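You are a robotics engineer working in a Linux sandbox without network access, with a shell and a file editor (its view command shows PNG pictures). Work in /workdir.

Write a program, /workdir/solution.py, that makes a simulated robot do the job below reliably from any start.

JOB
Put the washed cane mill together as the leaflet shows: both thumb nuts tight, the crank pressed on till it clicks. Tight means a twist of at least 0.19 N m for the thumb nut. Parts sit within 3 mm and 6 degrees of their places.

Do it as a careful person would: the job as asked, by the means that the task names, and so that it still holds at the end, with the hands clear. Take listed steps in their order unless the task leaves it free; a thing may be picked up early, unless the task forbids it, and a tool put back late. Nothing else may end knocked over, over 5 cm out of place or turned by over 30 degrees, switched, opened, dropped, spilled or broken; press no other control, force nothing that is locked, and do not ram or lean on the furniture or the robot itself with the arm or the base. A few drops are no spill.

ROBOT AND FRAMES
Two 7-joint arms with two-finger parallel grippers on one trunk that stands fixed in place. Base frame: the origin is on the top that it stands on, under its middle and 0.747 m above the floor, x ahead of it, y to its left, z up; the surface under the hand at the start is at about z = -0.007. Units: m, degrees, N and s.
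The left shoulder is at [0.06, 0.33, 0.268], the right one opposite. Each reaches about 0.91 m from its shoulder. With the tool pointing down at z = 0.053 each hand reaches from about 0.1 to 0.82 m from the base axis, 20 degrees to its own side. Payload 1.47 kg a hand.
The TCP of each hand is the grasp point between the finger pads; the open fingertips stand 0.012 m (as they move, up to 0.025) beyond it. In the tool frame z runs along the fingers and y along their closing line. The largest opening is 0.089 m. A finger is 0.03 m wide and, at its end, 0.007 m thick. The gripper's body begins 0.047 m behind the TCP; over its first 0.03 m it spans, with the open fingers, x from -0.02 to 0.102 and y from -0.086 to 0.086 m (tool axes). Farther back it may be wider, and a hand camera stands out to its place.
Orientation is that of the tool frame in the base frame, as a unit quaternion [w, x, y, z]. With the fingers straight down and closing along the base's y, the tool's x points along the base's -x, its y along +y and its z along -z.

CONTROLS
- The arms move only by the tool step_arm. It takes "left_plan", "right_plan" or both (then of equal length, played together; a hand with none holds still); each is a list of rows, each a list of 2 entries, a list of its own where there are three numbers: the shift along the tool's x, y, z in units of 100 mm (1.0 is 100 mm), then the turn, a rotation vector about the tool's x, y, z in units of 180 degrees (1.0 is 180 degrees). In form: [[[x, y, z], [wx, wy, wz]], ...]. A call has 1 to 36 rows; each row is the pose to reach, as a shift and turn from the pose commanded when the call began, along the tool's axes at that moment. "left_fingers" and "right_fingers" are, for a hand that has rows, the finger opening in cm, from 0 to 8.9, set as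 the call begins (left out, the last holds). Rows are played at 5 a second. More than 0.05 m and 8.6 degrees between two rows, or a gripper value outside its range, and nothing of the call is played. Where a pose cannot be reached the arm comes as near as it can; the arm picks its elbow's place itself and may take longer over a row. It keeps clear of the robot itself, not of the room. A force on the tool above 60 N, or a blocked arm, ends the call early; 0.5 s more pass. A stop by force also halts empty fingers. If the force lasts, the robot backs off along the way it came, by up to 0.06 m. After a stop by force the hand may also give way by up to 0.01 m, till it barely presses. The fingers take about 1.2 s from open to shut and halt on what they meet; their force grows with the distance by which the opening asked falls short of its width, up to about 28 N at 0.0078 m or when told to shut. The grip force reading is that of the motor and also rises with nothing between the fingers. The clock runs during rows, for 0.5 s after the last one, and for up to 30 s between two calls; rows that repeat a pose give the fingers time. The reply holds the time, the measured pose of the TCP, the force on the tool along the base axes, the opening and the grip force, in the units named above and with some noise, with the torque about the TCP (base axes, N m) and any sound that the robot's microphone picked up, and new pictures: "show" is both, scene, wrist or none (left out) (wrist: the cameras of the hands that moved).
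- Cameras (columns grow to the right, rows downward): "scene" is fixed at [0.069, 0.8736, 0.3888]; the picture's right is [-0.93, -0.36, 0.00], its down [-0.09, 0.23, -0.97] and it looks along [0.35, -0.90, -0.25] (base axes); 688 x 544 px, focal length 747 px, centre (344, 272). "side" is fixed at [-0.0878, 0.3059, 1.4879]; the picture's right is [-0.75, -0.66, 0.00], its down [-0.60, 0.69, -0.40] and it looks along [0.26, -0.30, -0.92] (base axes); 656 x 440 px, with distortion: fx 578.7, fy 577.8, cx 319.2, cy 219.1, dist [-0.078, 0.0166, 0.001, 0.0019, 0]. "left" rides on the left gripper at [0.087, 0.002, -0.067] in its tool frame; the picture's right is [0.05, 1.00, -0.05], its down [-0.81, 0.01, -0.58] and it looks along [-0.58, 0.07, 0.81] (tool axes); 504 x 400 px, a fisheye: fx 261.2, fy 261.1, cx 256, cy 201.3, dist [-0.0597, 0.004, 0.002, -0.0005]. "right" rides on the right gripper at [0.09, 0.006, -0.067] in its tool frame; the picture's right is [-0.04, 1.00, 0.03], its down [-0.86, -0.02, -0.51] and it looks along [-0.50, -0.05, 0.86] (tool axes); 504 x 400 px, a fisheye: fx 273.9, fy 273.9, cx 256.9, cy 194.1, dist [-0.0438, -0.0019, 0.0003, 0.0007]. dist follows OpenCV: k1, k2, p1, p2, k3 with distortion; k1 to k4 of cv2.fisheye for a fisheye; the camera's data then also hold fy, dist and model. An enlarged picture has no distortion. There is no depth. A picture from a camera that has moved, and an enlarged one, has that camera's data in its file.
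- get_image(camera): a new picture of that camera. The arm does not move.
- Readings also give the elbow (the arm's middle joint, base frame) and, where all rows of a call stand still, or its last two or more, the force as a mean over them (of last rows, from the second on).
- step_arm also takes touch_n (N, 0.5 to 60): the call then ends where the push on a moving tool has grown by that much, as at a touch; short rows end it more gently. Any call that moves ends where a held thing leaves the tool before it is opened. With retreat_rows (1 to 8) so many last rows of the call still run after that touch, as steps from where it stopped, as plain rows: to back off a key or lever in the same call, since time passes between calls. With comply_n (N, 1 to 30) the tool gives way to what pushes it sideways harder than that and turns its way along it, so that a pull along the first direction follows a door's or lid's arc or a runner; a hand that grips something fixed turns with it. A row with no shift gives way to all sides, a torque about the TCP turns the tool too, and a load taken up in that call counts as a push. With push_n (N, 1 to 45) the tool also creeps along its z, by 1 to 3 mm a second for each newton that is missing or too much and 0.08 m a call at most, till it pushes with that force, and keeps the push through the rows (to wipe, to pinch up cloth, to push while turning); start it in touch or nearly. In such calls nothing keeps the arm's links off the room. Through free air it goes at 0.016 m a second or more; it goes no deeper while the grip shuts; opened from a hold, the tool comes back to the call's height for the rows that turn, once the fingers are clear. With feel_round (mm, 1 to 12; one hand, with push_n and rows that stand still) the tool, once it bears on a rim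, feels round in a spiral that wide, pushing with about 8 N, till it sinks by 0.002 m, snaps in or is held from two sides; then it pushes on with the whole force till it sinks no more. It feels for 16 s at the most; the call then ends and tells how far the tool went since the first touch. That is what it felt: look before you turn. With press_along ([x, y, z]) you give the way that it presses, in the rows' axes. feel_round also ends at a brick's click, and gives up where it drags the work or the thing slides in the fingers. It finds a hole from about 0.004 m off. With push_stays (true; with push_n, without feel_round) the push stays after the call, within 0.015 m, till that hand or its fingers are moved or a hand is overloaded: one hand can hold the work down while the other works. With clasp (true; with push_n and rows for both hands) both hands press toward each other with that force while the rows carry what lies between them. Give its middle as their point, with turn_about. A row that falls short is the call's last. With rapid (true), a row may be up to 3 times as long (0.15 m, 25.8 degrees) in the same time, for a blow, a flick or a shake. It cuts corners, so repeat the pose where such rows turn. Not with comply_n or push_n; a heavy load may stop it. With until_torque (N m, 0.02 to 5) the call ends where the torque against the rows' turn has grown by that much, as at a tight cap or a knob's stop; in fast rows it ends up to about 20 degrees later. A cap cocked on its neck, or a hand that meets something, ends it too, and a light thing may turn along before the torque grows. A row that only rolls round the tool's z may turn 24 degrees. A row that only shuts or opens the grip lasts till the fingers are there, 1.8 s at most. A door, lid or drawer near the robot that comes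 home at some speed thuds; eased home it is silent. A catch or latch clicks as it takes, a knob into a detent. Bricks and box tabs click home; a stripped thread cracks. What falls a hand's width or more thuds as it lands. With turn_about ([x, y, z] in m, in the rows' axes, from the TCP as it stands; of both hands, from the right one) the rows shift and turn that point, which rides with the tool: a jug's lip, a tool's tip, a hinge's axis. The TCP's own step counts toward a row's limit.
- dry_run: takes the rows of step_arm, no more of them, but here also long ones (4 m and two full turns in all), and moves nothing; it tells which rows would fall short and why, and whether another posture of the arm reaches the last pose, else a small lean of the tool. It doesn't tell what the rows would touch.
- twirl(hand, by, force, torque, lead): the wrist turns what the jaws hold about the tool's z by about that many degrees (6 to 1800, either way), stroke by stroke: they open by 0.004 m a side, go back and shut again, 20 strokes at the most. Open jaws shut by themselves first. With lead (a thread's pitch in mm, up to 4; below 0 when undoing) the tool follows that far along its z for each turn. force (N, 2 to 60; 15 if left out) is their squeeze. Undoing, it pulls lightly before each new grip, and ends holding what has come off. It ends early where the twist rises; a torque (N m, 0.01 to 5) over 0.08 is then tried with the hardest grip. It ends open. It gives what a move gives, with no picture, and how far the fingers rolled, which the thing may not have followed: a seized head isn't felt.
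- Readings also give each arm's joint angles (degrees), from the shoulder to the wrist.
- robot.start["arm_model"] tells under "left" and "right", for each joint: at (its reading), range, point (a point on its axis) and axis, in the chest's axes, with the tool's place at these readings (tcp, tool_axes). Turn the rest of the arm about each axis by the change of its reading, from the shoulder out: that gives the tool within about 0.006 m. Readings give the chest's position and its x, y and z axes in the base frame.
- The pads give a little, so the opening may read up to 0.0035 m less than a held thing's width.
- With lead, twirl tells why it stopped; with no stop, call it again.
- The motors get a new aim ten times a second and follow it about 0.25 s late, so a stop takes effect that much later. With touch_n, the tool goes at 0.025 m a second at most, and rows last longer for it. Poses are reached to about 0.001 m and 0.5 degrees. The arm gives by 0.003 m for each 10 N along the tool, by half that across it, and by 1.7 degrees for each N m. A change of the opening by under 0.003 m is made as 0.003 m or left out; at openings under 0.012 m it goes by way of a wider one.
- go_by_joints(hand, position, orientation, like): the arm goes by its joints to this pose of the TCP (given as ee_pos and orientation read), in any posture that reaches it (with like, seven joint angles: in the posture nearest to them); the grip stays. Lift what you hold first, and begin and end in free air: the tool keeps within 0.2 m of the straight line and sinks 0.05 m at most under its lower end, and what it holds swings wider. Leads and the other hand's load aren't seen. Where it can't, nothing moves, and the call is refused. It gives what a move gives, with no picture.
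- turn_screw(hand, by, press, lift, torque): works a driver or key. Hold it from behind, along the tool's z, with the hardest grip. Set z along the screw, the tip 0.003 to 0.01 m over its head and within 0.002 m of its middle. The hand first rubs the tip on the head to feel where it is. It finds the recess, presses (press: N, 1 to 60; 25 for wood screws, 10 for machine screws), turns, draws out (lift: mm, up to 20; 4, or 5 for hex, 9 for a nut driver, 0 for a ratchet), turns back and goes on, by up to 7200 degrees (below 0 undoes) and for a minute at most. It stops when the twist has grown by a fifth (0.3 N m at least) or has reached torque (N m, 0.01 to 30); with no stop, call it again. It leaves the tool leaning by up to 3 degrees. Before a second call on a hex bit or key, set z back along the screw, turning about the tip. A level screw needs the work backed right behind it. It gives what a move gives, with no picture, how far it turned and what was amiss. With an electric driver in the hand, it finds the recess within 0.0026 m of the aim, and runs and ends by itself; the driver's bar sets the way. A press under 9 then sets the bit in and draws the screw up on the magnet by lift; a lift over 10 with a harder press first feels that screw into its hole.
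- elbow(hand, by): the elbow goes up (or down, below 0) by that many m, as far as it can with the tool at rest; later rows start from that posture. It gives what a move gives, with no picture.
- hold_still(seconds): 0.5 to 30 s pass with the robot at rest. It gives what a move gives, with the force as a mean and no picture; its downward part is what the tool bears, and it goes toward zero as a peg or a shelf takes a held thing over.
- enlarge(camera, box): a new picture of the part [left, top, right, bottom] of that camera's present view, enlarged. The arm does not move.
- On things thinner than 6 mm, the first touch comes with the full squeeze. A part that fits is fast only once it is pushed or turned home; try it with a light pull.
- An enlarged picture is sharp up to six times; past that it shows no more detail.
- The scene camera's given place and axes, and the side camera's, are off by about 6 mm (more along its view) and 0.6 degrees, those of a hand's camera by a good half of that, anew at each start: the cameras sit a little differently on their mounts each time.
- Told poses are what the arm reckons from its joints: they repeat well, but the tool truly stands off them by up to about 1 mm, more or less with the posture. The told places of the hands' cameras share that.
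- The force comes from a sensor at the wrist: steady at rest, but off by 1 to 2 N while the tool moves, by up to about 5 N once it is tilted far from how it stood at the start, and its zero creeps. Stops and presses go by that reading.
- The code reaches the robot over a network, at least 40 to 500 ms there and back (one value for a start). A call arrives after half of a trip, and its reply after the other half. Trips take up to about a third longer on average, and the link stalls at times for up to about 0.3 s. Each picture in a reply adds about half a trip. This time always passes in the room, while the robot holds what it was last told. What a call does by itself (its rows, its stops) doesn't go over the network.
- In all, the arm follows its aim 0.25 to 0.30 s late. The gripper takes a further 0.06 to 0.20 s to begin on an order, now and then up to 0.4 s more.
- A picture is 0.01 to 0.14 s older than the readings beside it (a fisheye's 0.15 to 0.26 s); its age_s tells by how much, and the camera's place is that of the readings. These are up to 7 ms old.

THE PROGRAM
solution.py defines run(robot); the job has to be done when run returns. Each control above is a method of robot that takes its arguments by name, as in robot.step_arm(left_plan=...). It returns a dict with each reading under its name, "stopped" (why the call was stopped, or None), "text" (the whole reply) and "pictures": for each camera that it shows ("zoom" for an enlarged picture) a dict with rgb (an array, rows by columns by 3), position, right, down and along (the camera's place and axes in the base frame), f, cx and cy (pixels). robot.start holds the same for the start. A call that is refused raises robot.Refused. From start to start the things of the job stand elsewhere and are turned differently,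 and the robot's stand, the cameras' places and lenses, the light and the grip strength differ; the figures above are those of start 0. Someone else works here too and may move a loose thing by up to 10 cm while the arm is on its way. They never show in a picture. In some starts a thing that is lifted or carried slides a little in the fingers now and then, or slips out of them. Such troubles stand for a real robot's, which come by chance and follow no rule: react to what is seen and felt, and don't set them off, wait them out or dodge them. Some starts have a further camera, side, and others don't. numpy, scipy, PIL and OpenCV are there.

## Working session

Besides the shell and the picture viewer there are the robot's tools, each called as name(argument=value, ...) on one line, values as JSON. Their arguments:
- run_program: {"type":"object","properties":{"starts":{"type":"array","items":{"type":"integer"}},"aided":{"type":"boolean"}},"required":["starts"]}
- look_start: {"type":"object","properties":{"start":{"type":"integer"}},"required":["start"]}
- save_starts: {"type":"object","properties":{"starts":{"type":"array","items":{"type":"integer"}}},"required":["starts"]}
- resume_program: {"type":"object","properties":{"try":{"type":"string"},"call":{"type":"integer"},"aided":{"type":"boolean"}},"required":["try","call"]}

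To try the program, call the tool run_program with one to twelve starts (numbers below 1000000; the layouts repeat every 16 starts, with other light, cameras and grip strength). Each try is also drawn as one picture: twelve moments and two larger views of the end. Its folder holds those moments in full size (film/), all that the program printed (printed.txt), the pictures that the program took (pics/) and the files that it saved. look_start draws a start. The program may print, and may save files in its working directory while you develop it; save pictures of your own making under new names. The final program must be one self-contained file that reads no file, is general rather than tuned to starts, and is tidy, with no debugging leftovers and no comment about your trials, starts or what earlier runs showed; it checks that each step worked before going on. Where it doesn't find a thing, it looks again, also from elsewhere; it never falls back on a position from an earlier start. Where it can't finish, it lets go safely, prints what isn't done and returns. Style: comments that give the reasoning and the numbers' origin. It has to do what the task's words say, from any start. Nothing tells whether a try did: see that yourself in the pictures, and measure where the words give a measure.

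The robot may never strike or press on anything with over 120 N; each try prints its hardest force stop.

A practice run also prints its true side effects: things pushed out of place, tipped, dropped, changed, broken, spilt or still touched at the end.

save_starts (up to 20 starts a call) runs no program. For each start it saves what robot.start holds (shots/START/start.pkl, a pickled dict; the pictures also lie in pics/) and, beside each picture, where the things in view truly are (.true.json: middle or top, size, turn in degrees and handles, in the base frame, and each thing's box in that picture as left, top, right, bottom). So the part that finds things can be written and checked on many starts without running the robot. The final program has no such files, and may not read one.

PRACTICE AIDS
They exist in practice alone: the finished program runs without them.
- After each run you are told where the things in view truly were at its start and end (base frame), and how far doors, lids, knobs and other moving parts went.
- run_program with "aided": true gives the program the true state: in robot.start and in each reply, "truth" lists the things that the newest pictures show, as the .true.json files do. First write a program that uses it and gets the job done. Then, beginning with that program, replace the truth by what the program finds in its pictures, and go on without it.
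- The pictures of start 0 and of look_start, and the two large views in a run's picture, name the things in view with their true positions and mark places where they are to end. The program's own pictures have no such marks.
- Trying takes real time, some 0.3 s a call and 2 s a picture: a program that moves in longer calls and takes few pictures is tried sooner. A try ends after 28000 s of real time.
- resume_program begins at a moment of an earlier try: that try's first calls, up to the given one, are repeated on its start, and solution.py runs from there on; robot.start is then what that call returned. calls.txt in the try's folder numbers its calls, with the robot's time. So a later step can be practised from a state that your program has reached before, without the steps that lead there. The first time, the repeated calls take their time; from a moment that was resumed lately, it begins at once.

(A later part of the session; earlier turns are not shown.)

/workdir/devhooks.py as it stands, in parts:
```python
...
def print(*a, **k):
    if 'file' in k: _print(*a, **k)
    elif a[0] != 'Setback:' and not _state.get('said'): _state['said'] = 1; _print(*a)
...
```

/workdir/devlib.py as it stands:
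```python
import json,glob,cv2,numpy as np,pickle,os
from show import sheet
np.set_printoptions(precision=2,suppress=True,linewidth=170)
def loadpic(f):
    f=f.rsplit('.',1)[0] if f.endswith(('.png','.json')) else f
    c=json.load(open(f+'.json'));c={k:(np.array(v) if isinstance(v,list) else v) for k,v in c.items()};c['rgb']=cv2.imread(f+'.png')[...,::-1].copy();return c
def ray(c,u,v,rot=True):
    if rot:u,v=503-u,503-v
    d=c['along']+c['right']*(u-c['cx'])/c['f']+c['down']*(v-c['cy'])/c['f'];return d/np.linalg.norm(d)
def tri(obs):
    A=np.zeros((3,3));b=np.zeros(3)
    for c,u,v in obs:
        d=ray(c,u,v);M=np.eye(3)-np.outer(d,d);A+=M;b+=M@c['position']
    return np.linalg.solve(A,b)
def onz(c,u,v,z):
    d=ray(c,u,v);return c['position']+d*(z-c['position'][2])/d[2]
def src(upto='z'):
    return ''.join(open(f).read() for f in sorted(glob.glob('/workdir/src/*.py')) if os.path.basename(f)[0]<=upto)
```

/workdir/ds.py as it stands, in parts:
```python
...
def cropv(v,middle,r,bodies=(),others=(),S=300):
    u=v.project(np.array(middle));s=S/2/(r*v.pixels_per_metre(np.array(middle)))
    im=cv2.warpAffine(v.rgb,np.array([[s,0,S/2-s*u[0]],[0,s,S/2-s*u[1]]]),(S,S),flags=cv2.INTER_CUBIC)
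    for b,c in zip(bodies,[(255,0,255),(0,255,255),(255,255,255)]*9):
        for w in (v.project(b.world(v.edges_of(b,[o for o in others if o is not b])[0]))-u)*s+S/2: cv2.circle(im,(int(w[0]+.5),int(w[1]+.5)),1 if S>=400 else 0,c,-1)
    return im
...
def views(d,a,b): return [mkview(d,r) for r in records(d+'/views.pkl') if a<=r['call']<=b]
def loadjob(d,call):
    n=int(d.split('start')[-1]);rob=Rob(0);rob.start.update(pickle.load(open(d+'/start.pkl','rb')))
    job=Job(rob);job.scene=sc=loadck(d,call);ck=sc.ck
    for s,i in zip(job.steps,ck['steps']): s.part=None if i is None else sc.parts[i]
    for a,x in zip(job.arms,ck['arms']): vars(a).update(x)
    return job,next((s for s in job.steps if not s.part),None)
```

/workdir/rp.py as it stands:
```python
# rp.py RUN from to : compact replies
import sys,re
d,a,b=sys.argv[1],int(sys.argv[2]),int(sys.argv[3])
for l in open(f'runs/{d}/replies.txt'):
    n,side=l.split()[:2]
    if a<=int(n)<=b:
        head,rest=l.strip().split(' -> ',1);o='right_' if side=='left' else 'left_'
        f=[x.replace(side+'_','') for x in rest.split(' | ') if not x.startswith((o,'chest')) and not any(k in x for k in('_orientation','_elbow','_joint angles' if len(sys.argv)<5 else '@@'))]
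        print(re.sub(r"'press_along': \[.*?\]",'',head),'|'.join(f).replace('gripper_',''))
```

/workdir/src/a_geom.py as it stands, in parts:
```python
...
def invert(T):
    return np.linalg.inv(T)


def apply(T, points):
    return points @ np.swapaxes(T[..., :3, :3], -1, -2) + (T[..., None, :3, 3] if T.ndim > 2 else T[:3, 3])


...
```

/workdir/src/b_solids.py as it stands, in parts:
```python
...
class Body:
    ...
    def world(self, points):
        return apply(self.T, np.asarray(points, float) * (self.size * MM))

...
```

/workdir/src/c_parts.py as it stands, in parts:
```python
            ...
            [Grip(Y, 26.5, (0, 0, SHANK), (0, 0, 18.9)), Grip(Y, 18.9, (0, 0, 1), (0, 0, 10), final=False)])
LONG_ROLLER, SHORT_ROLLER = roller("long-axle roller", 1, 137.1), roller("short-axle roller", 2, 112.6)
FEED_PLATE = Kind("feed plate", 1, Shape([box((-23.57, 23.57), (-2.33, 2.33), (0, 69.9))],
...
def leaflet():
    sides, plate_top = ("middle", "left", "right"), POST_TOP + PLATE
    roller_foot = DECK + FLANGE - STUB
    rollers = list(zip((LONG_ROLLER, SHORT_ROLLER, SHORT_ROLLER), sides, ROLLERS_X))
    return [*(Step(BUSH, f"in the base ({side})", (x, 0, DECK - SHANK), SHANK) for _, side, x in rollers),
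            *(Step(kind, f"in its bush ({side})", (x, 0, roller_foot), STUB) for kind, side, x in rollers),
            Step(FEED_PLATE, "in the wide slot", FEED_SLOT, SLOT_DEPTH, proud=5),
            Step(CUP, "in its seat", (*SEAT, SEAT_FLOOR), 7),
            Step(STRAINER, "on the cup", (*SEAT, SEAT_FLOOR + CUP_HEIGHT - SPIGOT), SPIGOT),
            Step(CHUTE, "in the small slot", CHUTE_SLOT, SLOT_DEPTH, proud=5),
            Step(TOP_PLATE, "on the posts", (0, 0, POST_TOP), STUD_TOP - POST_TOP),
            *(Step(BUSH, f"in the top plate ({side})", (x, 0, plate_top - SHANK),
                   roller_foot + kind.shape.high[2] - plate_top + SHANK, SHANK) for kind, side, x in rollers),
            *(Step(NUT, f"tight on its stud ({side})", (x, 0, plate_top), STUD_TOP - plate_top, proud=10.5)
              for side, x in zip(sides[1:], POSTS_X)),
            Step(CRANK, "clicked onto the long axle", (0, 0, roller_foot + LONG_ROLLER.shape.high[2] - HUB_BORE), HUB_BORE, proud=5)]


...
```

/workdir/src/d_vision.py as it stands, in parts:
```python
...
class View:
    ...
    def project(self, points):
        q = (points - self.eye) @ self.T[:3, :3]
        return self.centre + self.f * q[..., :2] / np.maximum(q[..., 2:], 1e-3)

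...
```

```bash
cd /workdir; cat src/i_crew.py
```

```text
# ----------------------------------------------------------------------------
# Getting about, and looking round
# ----------------------------------------------------------------------------

AMPLE = 0.008                   # clearance for a swing: arm_model is good to 6 mm
SIGHT = unit((-0.36, 0, 1))     # in the tool frame: 20 degrees off the tool, it passes clear of the open fingers
ATTITUDES = np.array([turn(Z, side) @ turn(Y, slant) @ turn(Z, heading - side) @ DOWN @ swing(SIGHT, Z)
                      for slant in (0, 15, 30, 45) for side in range(0, 360 if slant else 1, 30)
                      for heading in range(0, 360, 15)])


class Crew:
    """The two arms in their scene. One works at a time, while the other waits out at its side."""

    def __init__(self, robot):
        self.arms, self.scene = [Arm(robot, side) for side in ("left", "right")], Scene()

    def clearance(self, arm, poses):
        """The narrowest gap round the arm and its load in these poses, counted up to what is ample."""
        middles, radii = arm.balls(poses, arm.width)
        elbow_room = arm.elbow_room(middles, radii).min()
        if arm.held:
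            load = apply(arm.hold, arm.held.shape.skin * arm.held.size * MM)
            middles, radii = np.concatenate([middles, apply(poses, load)], axis=-2), np.r_[radii, [0.003] * len(load)]
        return min(elbow_room + AMPLE, self.scene.room(middles, radii, self.scene.bodies(arm.held), enough=AMPLE).min())

    def swing(self, arm, T):
        """Swings over to T: directly if that way is free, else with the hand held out level on the way."""
        def clearance(stops):
            postures = [arm.joints] + [arm.posture(stop)[0] for stop in stops]
            way = [arm.tool_at(joints) for a, b in itertools.pairwise(postures) for joints in np.linspace(a, b, 14)[1:]]
            return self.clearance(arm, np.array(way[:-1]))

        # Held out further inward than 55 degrees, the hand would meet the pole between the arms.
        outward = np.sign(arm.shoulder[1])
        azimuths = [outward * max(outward * azimuth, -55) for azimuth in (arm.joints[0], arm.posture(T)[0][0])]
        near, far = ([arm.held_out(azimuth, radius) for azimuth in azimuths] for radius in (0.3, 0.42))
        ways = [[T], *([stop, T] for stop in near + far), [*near, T], [*far, T]]
        while len(ways) > 3:
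            stops = next((way for way in ways if clearance(way) == AMPLE), None) or max(ways, key=clearance)
            if len(stops) > 1 or clearance(stops) < AMPLE: log('via', len(stops), clearance(stops) / MM)  #D
            with contextlib.suppress(Refusal):
                for stop in stops:
                    arm.swing_to(stop)
                return
            ways = [way for way in ways if way is not stops]
        arm.shunned.append(T)
        raise Refusal("the arm finds no way there")

    def park(self, arm):
        if not arm.parked:
            self.swing(arm, arm.held_out(70 * np.sign(arm.shoulder[1]), 0.42))
            arm.parked = True

    def travel(self, arm, T):
        self.park(self.arms[arm is self.arms[0]])
        arm.parked = False
        self.swing(arm, T)

    def stand_over(self, target, distance, toward=Z, heading=0, arms=None):
        """Brings a camera to look at the target, from as nearly that direction as it can, and returns its arm.
        The hand's heading counts from the line that runs from the shoulder out to the target."""
        choices = []
        for arm in arms or self.arms:
            poses, back = ATTITUDES.copy(), -ATTITUDES[:, :3, :3] @ SIGHT
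            poses[:, :3, 3] = target + distance * back - poses[:, :3, :3] @ arm.mount[:3, 3]
            joints, easy, _ = arm.posture(poses)
            # In degrees off the direction: a twisted wrist, the own shoulder in the picture and a change of arms cost too.
            cramped = np.maximum(0.22 - norm((target + back * 0.28 - arm.shoulder)[:, :2]), 0)
            cost = (angle(back, toward) + np.abs(joints[:, 4]) / 4 + 200 * cramped + 8 * arm.parked
                    + np.abs(wrap(bearing(poses[:, :3, 0]) - bearing(target - arm.shoulder) - heading)) / 6)
            usable = easy & (poses[:, 2, 3] > self.scene.ceiling + 0.03)
            choices += zip(cost[usable], itertools.repeat(arm), poses[usable])
        for _, arm, T in sorted(choices, key=lambda choice: choice[0]):
            if self.clearance(arm, T) == AMPLE:
                with contextlib.suppress(Refusal):
                    self.travel(arm, T)
                    arm.settle(WIDEST)
                    return arm
        raise Trouble("there is no place to look from")

    def find_mill(self):
        """Looks along the table, from the middle outward, for the mill's base."""
        for y in (0.0, -0.2, 0.2, -0.45, 0.45):
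            target = np.array([0.35, y, 0])
            arm = self.stand_over(target, 0.55)
            for _, (mill, *_) in search(arm.look(ball(target, 0.36)[[0, 1, 3, 4]]), [MILL], 0, 1)[:2]:
                view = arm.look(ball(mill.middle, 1.15 * mill.radius))
                for reach in (0.016, 0.006):
                    fit(mill, [view], reach=reach, give=(0.02,) * 3, lean=(1, 1, 10))
                log('mill', y, mill.support, mill.seen, mill.T[:3, 3] / MM, bearing(mill.T[:3, 0]))  #D
                if mill.support > 0.55 and mill.seen > 400:
                    self.scene.mill = mill
                    return
        raise Trouble("the mill's base is nowhere to be seen")

    def calibrate(self):
        """The hands' cameras sit some millimetres off their told places, and the holes leave about one.
        So each camera sees the mill from seven sides, and what makes all views agree is taken as true:
        the cameras' places, the mill's pose and the kit's size."""
        mill, arms, sightings = self.scene.mill, sorted(self.arms, key=lambda arm: arm.parked), []
        ray = (arms[0].T @ arms[0].mount - mill.T)[:3, 3]
        for arm in arms:
            target = mill.world((0, -25, 50))
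            for distance, slant, side, heading in ((0.52, 10, 180, 0), (0.33, 20, 110, 110), (0.48, 45, 100, 110), (0.38, 45, 0, 0),
                                                   (0.30, 20, 0, 0), (0.48, 45, -100, -110), (0.33, 20, -110, -110)):
                toward = (turn(Z, bearing(target - arm.shoulder) + side) @ turn(Y, slant))[:3, 2]
                self.stand_over(target, distance, toward, heading, [arm])
                view = arm.look(ball(mill.middle, 1.05 * mill.radius))
                sightings.append((arm, view, view.T))
            arm.gains = colour_gains([view for owner, view, _ in sightings if owner is arm])
        marks = np.array([(-100, 0, 150), (100, 0, 150), (-100, -50, 40), (100, 30, 40)])

        def unpack(x):
            placed = shift(x[12:15] * MM) @ turn(x[15:18], about=mill.T[:3, 3]) @ level
            return {arm: shift(c[:3] * MM) @ turn(c[3:]) for arm, c in zip(self.arms, (x[:6], x[6:12]))}, placed, 1 + x[18] / 100

        def misfit(x):
            corrections, T, size = unpack(x)
            # One picture can't tell a large mill from a near one: the marks scale about the lens.
            errors = [seen * size - apply(invert(told @ corrections[arm]) @ T, marks * size * MM) for arm, told, seen in good]
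            return np.r_[np.ravel(np.divide(errors, (0.0004, 0.0004, 0.0008))), x[:12] / np.tile([3, 3, 5, 0.4, 0.4, 0.4], 2), x[15:17] / 0.05, x[18] / 3]

        # Kits differ by 5 % in size, and by as much does the distance at which the mill was found.
        for reach, shares in ((0.014, (-0.04, 0, 0.04)), (0.008, (0,)), (0.003, (0,))):
            good = []
            for arm, view, told in sightings:
                seen = max((Part(MILL, shift(share * ray) @ mill.T, mill.size) for share in shares),
                           key=lambda trial: fit(trial, [view], reach=reach, give=(0.02,) * 3, lean=(1, 1, 2)))
                if seen.support > 0.5:
                    good.append((arm, told, apply(invert(view.T), seen.world(marks)) / seen.size))
            log('calib', len(good))  #D
            if any(sum(owner is arm for owner, _, _ in good) < 3 for arm in self.arms):
                raise Trouble("the mill's base doesn't show clearly enough")
            level = shift(mill.T[:3, 3]) @ turn(Z, bearing(mill.T[:3, 0]))
            solution = least_squares(misfit, np.zeros(19), loss="soft_l1", f_scale=1.5)
            log(solution.x.round(2), 'rms', np.std(solution.fun[:-15]) / 2, np.abs(solution.fun[:-15]).reshape(-1, 12).max(1) / 2)  #D
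            corrections, mill.T, mill.size = unpack(solution.x)
            for arm, view, told in sightings:
                arm.correction, view.T = corrections[arm], told @ corrections[arm]

    def survey_views(self, sideways, out):
        """Pictures of the table from six places in two rows, `out` mm off the mill, at about two pixels a millimetre."""
        mill = self.scene.mill
        for x, y in ((-400, -out), (-400, out), (0, out), (0, -out), (400, -out), (400, 130))[::1 if sideways < 0 else -1]:
            arm = self.stand_over(mill.world((x, y, 0)), 0.52, mill.T[:3, :3] @ (sideways, 0.4 if y < 0 else -0.1, 1))
            for dx, dy in itertools.product((-100, 100), (-90, 90)):
                yield arm.look(mill.world([(x + dx + a, y + dy + b, 0) for a in (-135, 135) for b in (-125, 125)]))

    def survey(self, fallen=False):
        """Looks the table over from two sides. While parts are missing, it goes on out to its edges, then from low down."""
        views = []
        for sideways, out in ((0.3, 175), (0.15, 265), (0.6, 175)):
            views += [*self.survey_views(-sideways, out), *self.survey_views(sideways, out)]
            self.scene.find_leaflet(views)
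            self.scene.recognise(views, fallen)
            if not any(map(self.scene.short_of, KINDS)):
                break
            fallen = True

    def review(self, arm, point, *without):
        """Checks that the loose parts within the hand's sweep round a point still lie as they did."""
        scene = self.scene
        for part in scene.loose():
            skin = part.world(part.shape.skin)
            if part not in without and norm((skin - point)[:, :2]).min() < 0.13 and arm.faces(skin).all():
                if views := scene.showing(part, [arm.close_up(part)], 0.7):
                    seen = Part(part.kind, part.T, part.size)
                    scene.likeness(seen, views, give=(0.005, 0.005, 0.001), lean=(2, 2, 10), instead_of=part)
                    log('review', part.kind.name, seen.likeness, 'was', part.likeness, (seen.middle - part.middle) / MM)  #D
                    # In the hand's shadow a dark part shows only faintly.
                    if seen.likeness < FAINT / 2:
                        raise Lost(part, "isn't where it was seen")
                    if seen.likeness > LIKELY:
                        part.T = seen.T

    def seek(self):
        """Looks round the places where parts went missing: they may have been moved by 0.1 m, or have rolled."""
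        scene = self.scene
        while scene.lost:
            place, views = scene.lost.pop(), []
            for sides in (((0, -0.3), (0, 0.3)), ((-0.3, 0), (0.3, 0))):
                if any(map(scene.short_of, KINDS)):
                    for side in sides:
                        arm = self.stand_over(place, 0.45, (*side, 1))
                        views += [arm.look(ball(place + (x, y, 0), 0.14)) for x in (-0.07, 0.07) for y in (-0.07, 0.07)]
                    scene.recognise(views, fallen=True)
```

```bash
cd /workdir; export OPENBLAS_NUM_THREADS=1; cat devhooks.py | head -70 | cut -c1-200; cat devtail.py | cut -c1-200 | head -40; python3 - <<'E'
from ds import *
d='runs/035_start14'
job,step=loadjob(d,838); m=job.scene.mill
vs=[v for v in views(d,556,930)]
ims=[]
P=m.world((0,0,147))
for v in vs:
    u=v.project(P)
    if 60<u[0]<v.rgb.shape[1]-60 and 60<u[1]<v.rgb.shape[0]-60 and apply(invert(v.T),P)[2]>0:
        im=cropv(v,P,0.03,S=200)[::-1,::-1].copy(); cv2.putText(im,str(v.r['call']),(5,20),0,.6,(255,0,255),2); ims.append(im)
print(len(ims))
ims=ims[:1]+ims[-23:]
while len(ims)%8: ims.append(0*ims[0])
cv2.imwrite('v/a.png',np.vstack([np.hstack(ims[i:i+8]) for i in range(0,len(ims),8)])[...,::-1])
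E
```

```text
# ---- dev only
import pickle, time as _time, traceback as _tb
np.set_printoptions(precision=2, suppress=True, linewidth=200)
_state = dict(t=0.0, n=0, calls=0, truth=None)
def log(*a):
    print(f"[{_state['t']:.0f}s c{_state['calls']} cpu{_time.process_time():.0f}]", *[round(float(x), 2) if isinstance(x, (float, np.floating)) else np.array(x) if isinstance(x, list) else x for x in 
_call, _look = Arm.call, Arm.look
def _dcall(self, control, aim=None, **k):
    _state['calls'] += 1
    try: r = _call(self, control, aim, **k)
    except Refusal as e:
        _state['calls'] -= 1; log('REFUSED', str(e)[:200], self.side, k.get('position'), k.get('like')); raise
    _state['t'] = r['t']
    opts = {a: b for a, b in k.items() if not a.endswith('_plan') and a not in ('position', 'orientation', 'like', 'hand')}
    print(_state['calls'], self.side, control, opts, '->', r['text'].replace('\n', ' | '), file=open('replies.txt', 'a'))
    return r
def _dlook(self, points):
    _state['calls'] += 1
    v = _look(self, points)
    v.n = _state['n'] = _state['n'] + 1
    with open('views.pkl', 'ab') as f:
        pickle.dump(dict(n=v.n, call=_state['calls'], side=self.side, T=self.T, w=self.width, C=v.T, gains=self.gains, f=v.f, cx=v.centre[0] + .5, cy=v.centre[1] + .5), f)
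    return v
Arm.call, Arm.look = _dcall, _dlook
# checkpoints: state before each carry, for resume_program (RESUME = path of a ck file)
import os as _os
RESUME = None
def _checkpoint(self):
    sc = self.scene
    pickle.dump(dict(calls=_state['calls'], M=sc.mill.T, stand=getattr(sc, 'stand', None), size=sc.mill.size, parts=[(p.kind.name, p.T, p.fitted, p.likeness) for p in sc.parts],
                     steps=[sc.parts.index(s.part) if s.part else None for s in self.steps],
                     arms=[dict(mount=a.mount, correction=a.correction, gains=a.gains, parked=a.parked) for a in self.arms]), open(f"ck{_state['calls']}.pkl", 'wb'))
    if not _os.path.exists('start.pkl'):
        st = self.arms[0].robot.start
        pickle.dump(dict(arm_model=st['arm_model'], pictures={s: st['pictures'][s] for s in ('left', 'right')}), open('start.pkl', 'wb'))
Job.checkpoint = _checkpoint
def restore(job, f):
    ck = pickle.load(open(f, 'rb')); sc = job.scene; sc.mill = Part(MILL, ck['M'], ck['size']); K = {k.name: k for k in KINDS}
    sc.stand = ck.get('stand') or [(x, 202 + y, z) for x in (119, 551) for y, z in LEAFLET_SECTION]; sc.furniture.append(Shape([Convex(sc.stand)], step=10))
    for k, T, fitted, like in ck['parts']:
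        p = Part(K[k], T, ck['size']); p.fitted, p.likeness = fitted, like; sc.parts.append(p)
    for s, i in zip(job.steps, ck['steps']): s.part = None if i is None else sc.parts[i]
    for a, d in zip(job.arms, ck['arms']): vars(a).update(d)
    _state['calls'] = ck['calls']
_init, _look_round, _advance = Job.__init__, Job.look_round, Job.advance
def _dinit(self, robot):
    if RESUME: robot.start.update(pickle.load(open(_os.path.dirname(RESUME) + '/start.pkl', 'rb')))
    _init(self, robot)
Job.__init__ = _dinit
Job.look_round = lambda self: restore(self, RESUME) if RESUME else _look_round(self)
UPTO = 99
class _Enough(Exception): pass
def _dadvance(self, step):
    if self.steps.index(step) >= UPTO: raise _Enough
    _advance(self, step)
Job.advance = _dadvance
_print = print
def print(*a, **k):
    if 'file' in k: _print(*a, **k)
    elif a[0] != 'Setback:' and not _state.get('said'): _state['said'] = 1; _print(*a)
MESS = ()
def _mess(self):
    sc = self.scene
    for part in [p for K in (NUT, FEED_PLATE, CHUTE, STRAINER) for p in sc.parts if p.kind is K]:
        for rest in ([swing(X, Z), turn(Y, 180)] if part.kind in (NUT, STRAINER) else part.kind.falls[:1]):
            def go():
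                pl = Planner(self, part); ends = pl.resting_stops([rest], above=0.008)
                for _ in range(2):
                    c = Planner(self, part).route(ends, pl.resting_stops([part.attitude]))

_run = run
def run(robot):
    try:
        _run(robot)
    except _Enough:
        pass
    except Exception:
        log('CRASH', _tb.format_exc()); print('CRASH')
    log('END')
23
```

View /workdir/v/a.png

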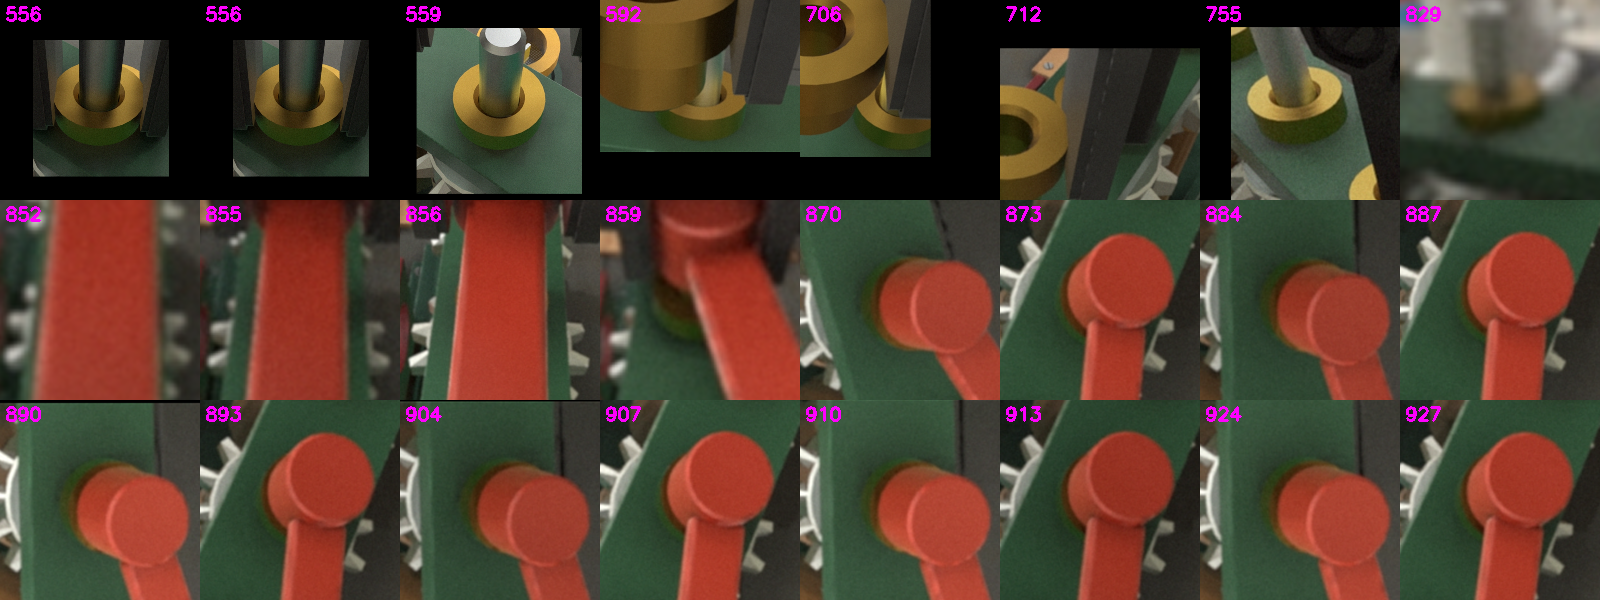

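```bash
cd /workdir; python3 rp.py 035_start14 876 881 | cut -c1-230;  python3 rp.py 035_start14 896 901 | cut -c1-230; python3 rp.py 035_start14 858 866 | cut -c1-260
```

```text
876 left step_arm {} t: 1663.7|ee_pos: [0.3462, -0.0506, 0.2174]|ft_force: [0.9, -0.5, -1.1]|torque: [0.06, 0.15, 0.01]|width: 0.0373|force: 0.1|left joints allow a turn about the tool's z of: [140.0, -200.0]|head pan, tilt: [-5.7
877 left step_arm {'touch_n': 6} t: 1665.8|ee_pos: [0.3462, -0.0508, 0.1926]|ft_force: [0.8, -0.4, -1.2]|torque: [0.06, 0.14, 0.01]|width: 0.0373|force: 0.0|left joints allow a turn about the tool's z of: [140.0, -200.0]|head pan,
878 left step_arm {'left_fingers': 0.0} t: 1667.4|ee_pos: [0.3459, -0.0509, 0.1939]|ft_force: [0.9, 0.2, -0.8]|mean force: [0.79, -0.12, -0.89]|torque: [0.05, 0.14, 0.01]|width: 0.0248|force: 28.0|left joints allow a turn about th
879 left step_arm {'until_torque': 0.3} t: 1668.2|ee_pos: [0.3458, -0.0508, 0.1939]|ft_force: [-0.1, 0.9, 1.0]|torque: [0.0, 0.13, -0.02]|width: 0.0248|force: 27.9|left joints allow a turn about the tool's z of: [140.0, -200.0]|he
880 left step_arm {'left_fingers': 3.7140871462422758} t: 1669.6|ee_pos: [0.346, -0.0508, 0.1927]|ft_force: [0.6, -0.4, -1.2]|mean force: [0.5, -0.08, -0.76]|torque: [0.05, 0.1, 0.01]|width: 0.0373|force: 0.1|left joints allow a t
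881 left step_arm {} t: 1672.0|ee_pos: [0.3462, -0.0509, 0.2809]|ft_force: [0.5, -0.5, -1.5]|torque: [0.07, 0.09, 0.0]|width: 0.0373|force: 0.1|left joints allow a turn about the tool's z of: [140.0, -200.0]|head pan, tilt: [-5.7,
896 left step_arm {} t: 1696.5|ee_pos: [0.3465, -0.0507, 0.2176]|ft_force: [0.9, -0.4, -1.1]|torque: [0.05, 0.15, 0.0]|width: 0.0375|force: 0.1|left joints allow a turn about the tool's z of: [140.0, -200.0]|head pan, tilt: [-5.7,
897 left step_arm {'touch_n': 6} t: 1698.5|ee_pos: [0.3459, -0.0507, 0.1926]|ft_force: [0.7, -0.2, -1.1]|torque: [0.02, 0.13, 0.01]|width: 0.0375|force: 0.1|left joints allow a turn about the tool's z of: [140.0, -200.0]|head pan,
898 left step_arm {'left_fingers': 0.0} t: 1700.1|ee_pos: [0.346, -0.0509, 0.1934]|ft_force: [0.6, 0.0, -1.3]|mean force: [0.7, -0.2, -1.32]|torque: [0.02, 0.13, 0.0]|width: 0.0248|force: 27.5|left joints allow a turn about the to
899 left step_arm {'until_torque': 0.3} t: 1701.0|ee_pos: [0.3461, -0.0509, 0.1934]|ft_force: [1.1, -0.4, -1.2]|torque: [0.08, 0.17, 0.02]|width: 0.0248|force: 27.6|left joints allow a turn about the tool's z of: [140.0, -200.0]|h
900 left step_arm {'left_fingers': 3.7140871462422758} t: 1702.4|ee_pos: [0.3462, -0.0508, 0.1934]|ft_force: [0.9, -0.5, -1.4]|mean force: [1.01, -0.38, -1.36]|torque: [0.07, 0.15, 0.01]|width: 0.0367|force: 0.0|left joints allow 
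901 left step_arm {} t: 1704.8|ee_pos: [0.3457, -0.0506, 0.2796]|ft_force: [0.8, -0.4, -1.4]|torque: [0.05, 0.14, 0.0]|width: 0.0367|force: 0.0|left joints allow a turn about the tool's z of: [140.0, -200.0]|head pan, tilt: [-5.7,
858 left step_arm {'touch_n': 6} t: 1630.7|ee_pos: [0.3454, -0.0495, 0.1967]|ft_force: [0.0, 2.2, -0.1]|torque: [0.07, 0.11, 0.02]|width: 0.0248|force: 28.2|left joints allow a turn about the tool's z of: [150.0, -200.0]|head pan, tilt: [-5.7, 59.8]|stopped in
860 left step_arm {'left_fingers': 3.1140871462422752} t: 1632.7|ee_pos: [0.3465, -0.0517, 0.1967]|ft_force: [0.8, -0.5, -1.7]|mean force: [0.35, 0.47, -1.12]|torque: [0.08, 0.13, 0.01]|width: 0.0308|force: 0.1|left joints allow a turn about the tool's z of: [
861 left step_arm {} t: 1634.3|ee_pos: [0.346, -0.051, 0.2367]|ft_force: [0.8, -0.6, -1.3]|torque: [0.09, 0.13, 0.01]|width: 0.0308|force: 0.1|left joints allow a turn about the tool's z of: [150.0, -200.0]|head pan, tilt: [-5.7, 59.8]
862 left step_arm {'left_fingers': 0.0} t: 1636.5|ee_pos: [0.3462, -0.0509, 0.2365]|ft_force: [0.6, -0.4, -1.5]|mean force: [0.64, -0.4, -1.43]|torque: [0.08, 0.11, 0.01]|width: 0.0|force: 22.9|left joints allow a turn about the tool's z of: [150.0, -200.0]|he
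863 left step_arm {} t: 1637.7|ee_pos: [0.3465, -0.051, 0.2187]|ft_force: [1.1, -0.7, -0.8]|torque: [0.09, 0.12, 0.01]|width: 0.0|force: 22.3|left joints allow a turn about the tool's z of: [140.0, -200.0]|head pan, tilt: [-5.7, 59.8]
864 left step_arm {'touch_n': 20} t: 1641.1|ee_pos: [0.3464, -0.0512, 0.212]|ft_force: [0.4, -0.1, -0.4]|torque: [0.05, 0.11, 0.01]|width: 0.0|force: 22.0|left joints allow a turn about the tool's z of: [140.0, -200.0]|head pan, tilt: [-5.7, 59.8]|stopped in r
865 left step_arm {} t: 1642.1|ee_pos: [0.3461, -0.0509, 0.2174]|ft_force: [0.7, -0.3, -1.4]|torque: [0.04, 0.12, 0.0]|width: 0.0|force: 22.2|left joints allow a turn about the tool's z of: [140.0, -200.0]|head pan, tilt: [-5.7, 59.8]
866 left step_arm {'touch_n': 32} t: 1646.0|ee_pos: [0.3463, -0.0513, 0.2107]|ft_force: [0.9, -0.5, -1.2]|torque: [0.08, 0.15, 0.01]|width: 0.0|force: 22.3|left joints allow a turn about the tool's z of: [140.0, -200.0]|head pan, tilt: [-5.7, 59.8]|heard: snap
```

```bash
cd /workdir; grep -n "== carry\|TROUBLE" runs/035_start103/log.txt | cut -c1-190 | sed 's/short-axle roller/SR/g;s/in its bush//' | tail -42
```

```text
27:[120s c124 cpu42] == carry bush in the base (middle) | bush [483.04 214.67   7.21] left cost 6.55 w 26.5 lean 0.0 0.03 final
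52:[199s c158 cpu46] == carry bush in the base (left) | bush [500.29 119.67   8.06] left cost 6.71 w 26.5 lean 0.33 0.03 final
78:[245s c192 cpu51] == carry bush in the base (right) | bush [288.59 234.06  12.34] right cost 6.82 w 26.5 lean 0.0 0.03 final
106:[299s c228 cpu52] == carry long-axle roller  (middle) | long-axle roller [194.57  67.25  63.99] left cost 4.43 w 11.3 lean 0.3 0.03 final
130:[341s c258 cpu54] == carry SR  (left) | SR [427.01 396.07  52.78] left cost 4.55 w 11.3 lean 0.0 0.03 final
151:[378s c285 cpu57] == carry SR  (right) | SR [ 78.93 447.64  51.26] left cost 7.87 w 11.3 lean 15.0 15.01 final
159:[398s c297 cpu57] TROUBLE the SR slipped out of the fingers
167:[607s c543 cpu127] TROUBLE no SR is to be seen
175:[825s c766 cpu181] TROUBLE no SR is to be seen
183:[1042s c989 cpu236] TROUBLE no SR is to be seen
191:[1250s c1212 cpu281] TROUBLE no SR is to be seen
199:[1457s c1435 cpu332] TROUBLE no SR is to be seen
207:[1666s c1658 cpu382] TROUBLE no SR is to be seen
215:[1884s c1881 cpu439] TROUBLE no SR is to be seen
223:[2096s c2104 cpu490] TROUBLE no SR is to be seen
231:[2305s c2327 cpu543] TROUBLE no SR is to be seen
239:[2513s c2550 cpu591] TROUBLE no SR is to be seen
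247:[2723s c2773 cpu647] TROUBLE no SR is to be seen
255:[2934s c2996 cpu695] TROUBLE no SR is to be seen
263:[3152s c3219 cpu758] TROUBLE no SR is to be seen
```

```bash
cd /workdir; sed -n 151,167p runs/035_start103/log.txt | cut -c1-160; python3 rp.py 035_start103 294 297 | sed 's/|left joints allow[^|]*//;s/|head pan[^|]*//' | cut -c1-330; ls runs/035_start103/ | grep -v "^ck" ; ls runs/035_start103/film; export OPENBLAS_NUM_THREADS=1; python3 - <<'E'
from ds import *
d='runs/035_start103'
P=np.array([0.468,-0.038,0.034]);ims=[]
for v in views(d,297,543):
    u=v.project(P)
    if 30<u[0]<v.rgb.shape[1]-30 and 30<u[1]<v.rgb.shape[0]-30 and apply(invert(v.T),P)[2]>0:
        im=cropv(v,P,0.12,S=260)[::-1,::-1].copy(); cv2.putText(im,str(v.r['call']),(5,20),0,.6,(255,0,255),2); ims.append(im)
print(len(ims))
ims=ims[::max(1,len(ims)//10)][:10]
while len(ims)%5: ims.append(0*ims[0])
cv2.imwrite('v/a.png',np.vstack([np.hstack(ims[i:i+5]) for i in range(0,len(ims),5)])[...,::-1])
E
```

```text
[378s c285 cpu57] == carry short-axle roller in its bush (right) | short-axle roller [ 78.93 447.64  51.26] left cost 7.87 w 11.3 lean 15.0 15.01 final
[385s c289 cpu57] locate short-axle roller 0.71 390 [ 1.67 -0.32  0.3 ] tilt 0.12 z -2.0
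[389s c290 cpu57] home [-0.25 -0.3  -0.41] [-0.14 -0.08 -0.25]
[389s c291 cpu57] locate short-axle roller 0.78 362 [ 0.13 -0.01  1.55] tilt 0.11 z -0.45
[390s c292 cpu57] home [-0.28 -0.09 -0.16] [-0.01  0.03  0.25]
[394s c294 cpu57] closed 11.2 for 11.05 [-0.6  0.5 -0.2]
[398s c295 cpu57] home [ 0.32 -0.19  0.21] [-0.02  0.01 -0.  ]
[398s c296 cpu57] hold 0.83 247 [1.42 0.09 2.53] [ 0.28 -0.4   0.44]
[398s c297 cpu57] TROUBLE the short-axle roller slipped out of the fingers
[469s c394 cpu67] leaflet 199
[469s c394 cpu67] [ 96 506] [227.16 213.  ]
[469s c394 cpu76] via 2 8.0
[532s c469 cpu77] leaflet 201
[532s c469 cpu77] [ 96 506] [227.07 212.99]
[607s c543 cpu97] leaflet 198
[607s c543 cpu97] [ 96 504] [227.   212.74]
[607s c543 cpu127] TROUBLE no short-axle roller is to be seen
294 left step_arm {'left_fingers': 0.0} t: 393.6|ee_pos: [0.0882, 0.4631, 0.122]|ft_force: [-0.6, 0.5, -0.2]|mean force: [-0.54, 0.46, -0.18]|torque: [-0.08, -0.06, 0.02]|width: 0.0112|force: 28.2
295 left step_arm {} t: 397.8|ee_pos: [0.0889, 0.463, 0.323]|ft_force: [-0.5, 0.4, -2.8]|torque: [-0.03, -0.09, 0.01]|width: 0.0112|force: 27.9
calls.txt
film
film.png
log.txt
pics
printed.txt
replies.txt
solution.py
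start.pkl
views.pkl
00_0s.png
01_51s.png
02_161s.png
03_254s.png
04_398s.png
05_676s.png
06_1072s.png
07_1345s.png
08_1653s.png
09_2048s.png
10_2817s.png
11_3186s.png
23
```

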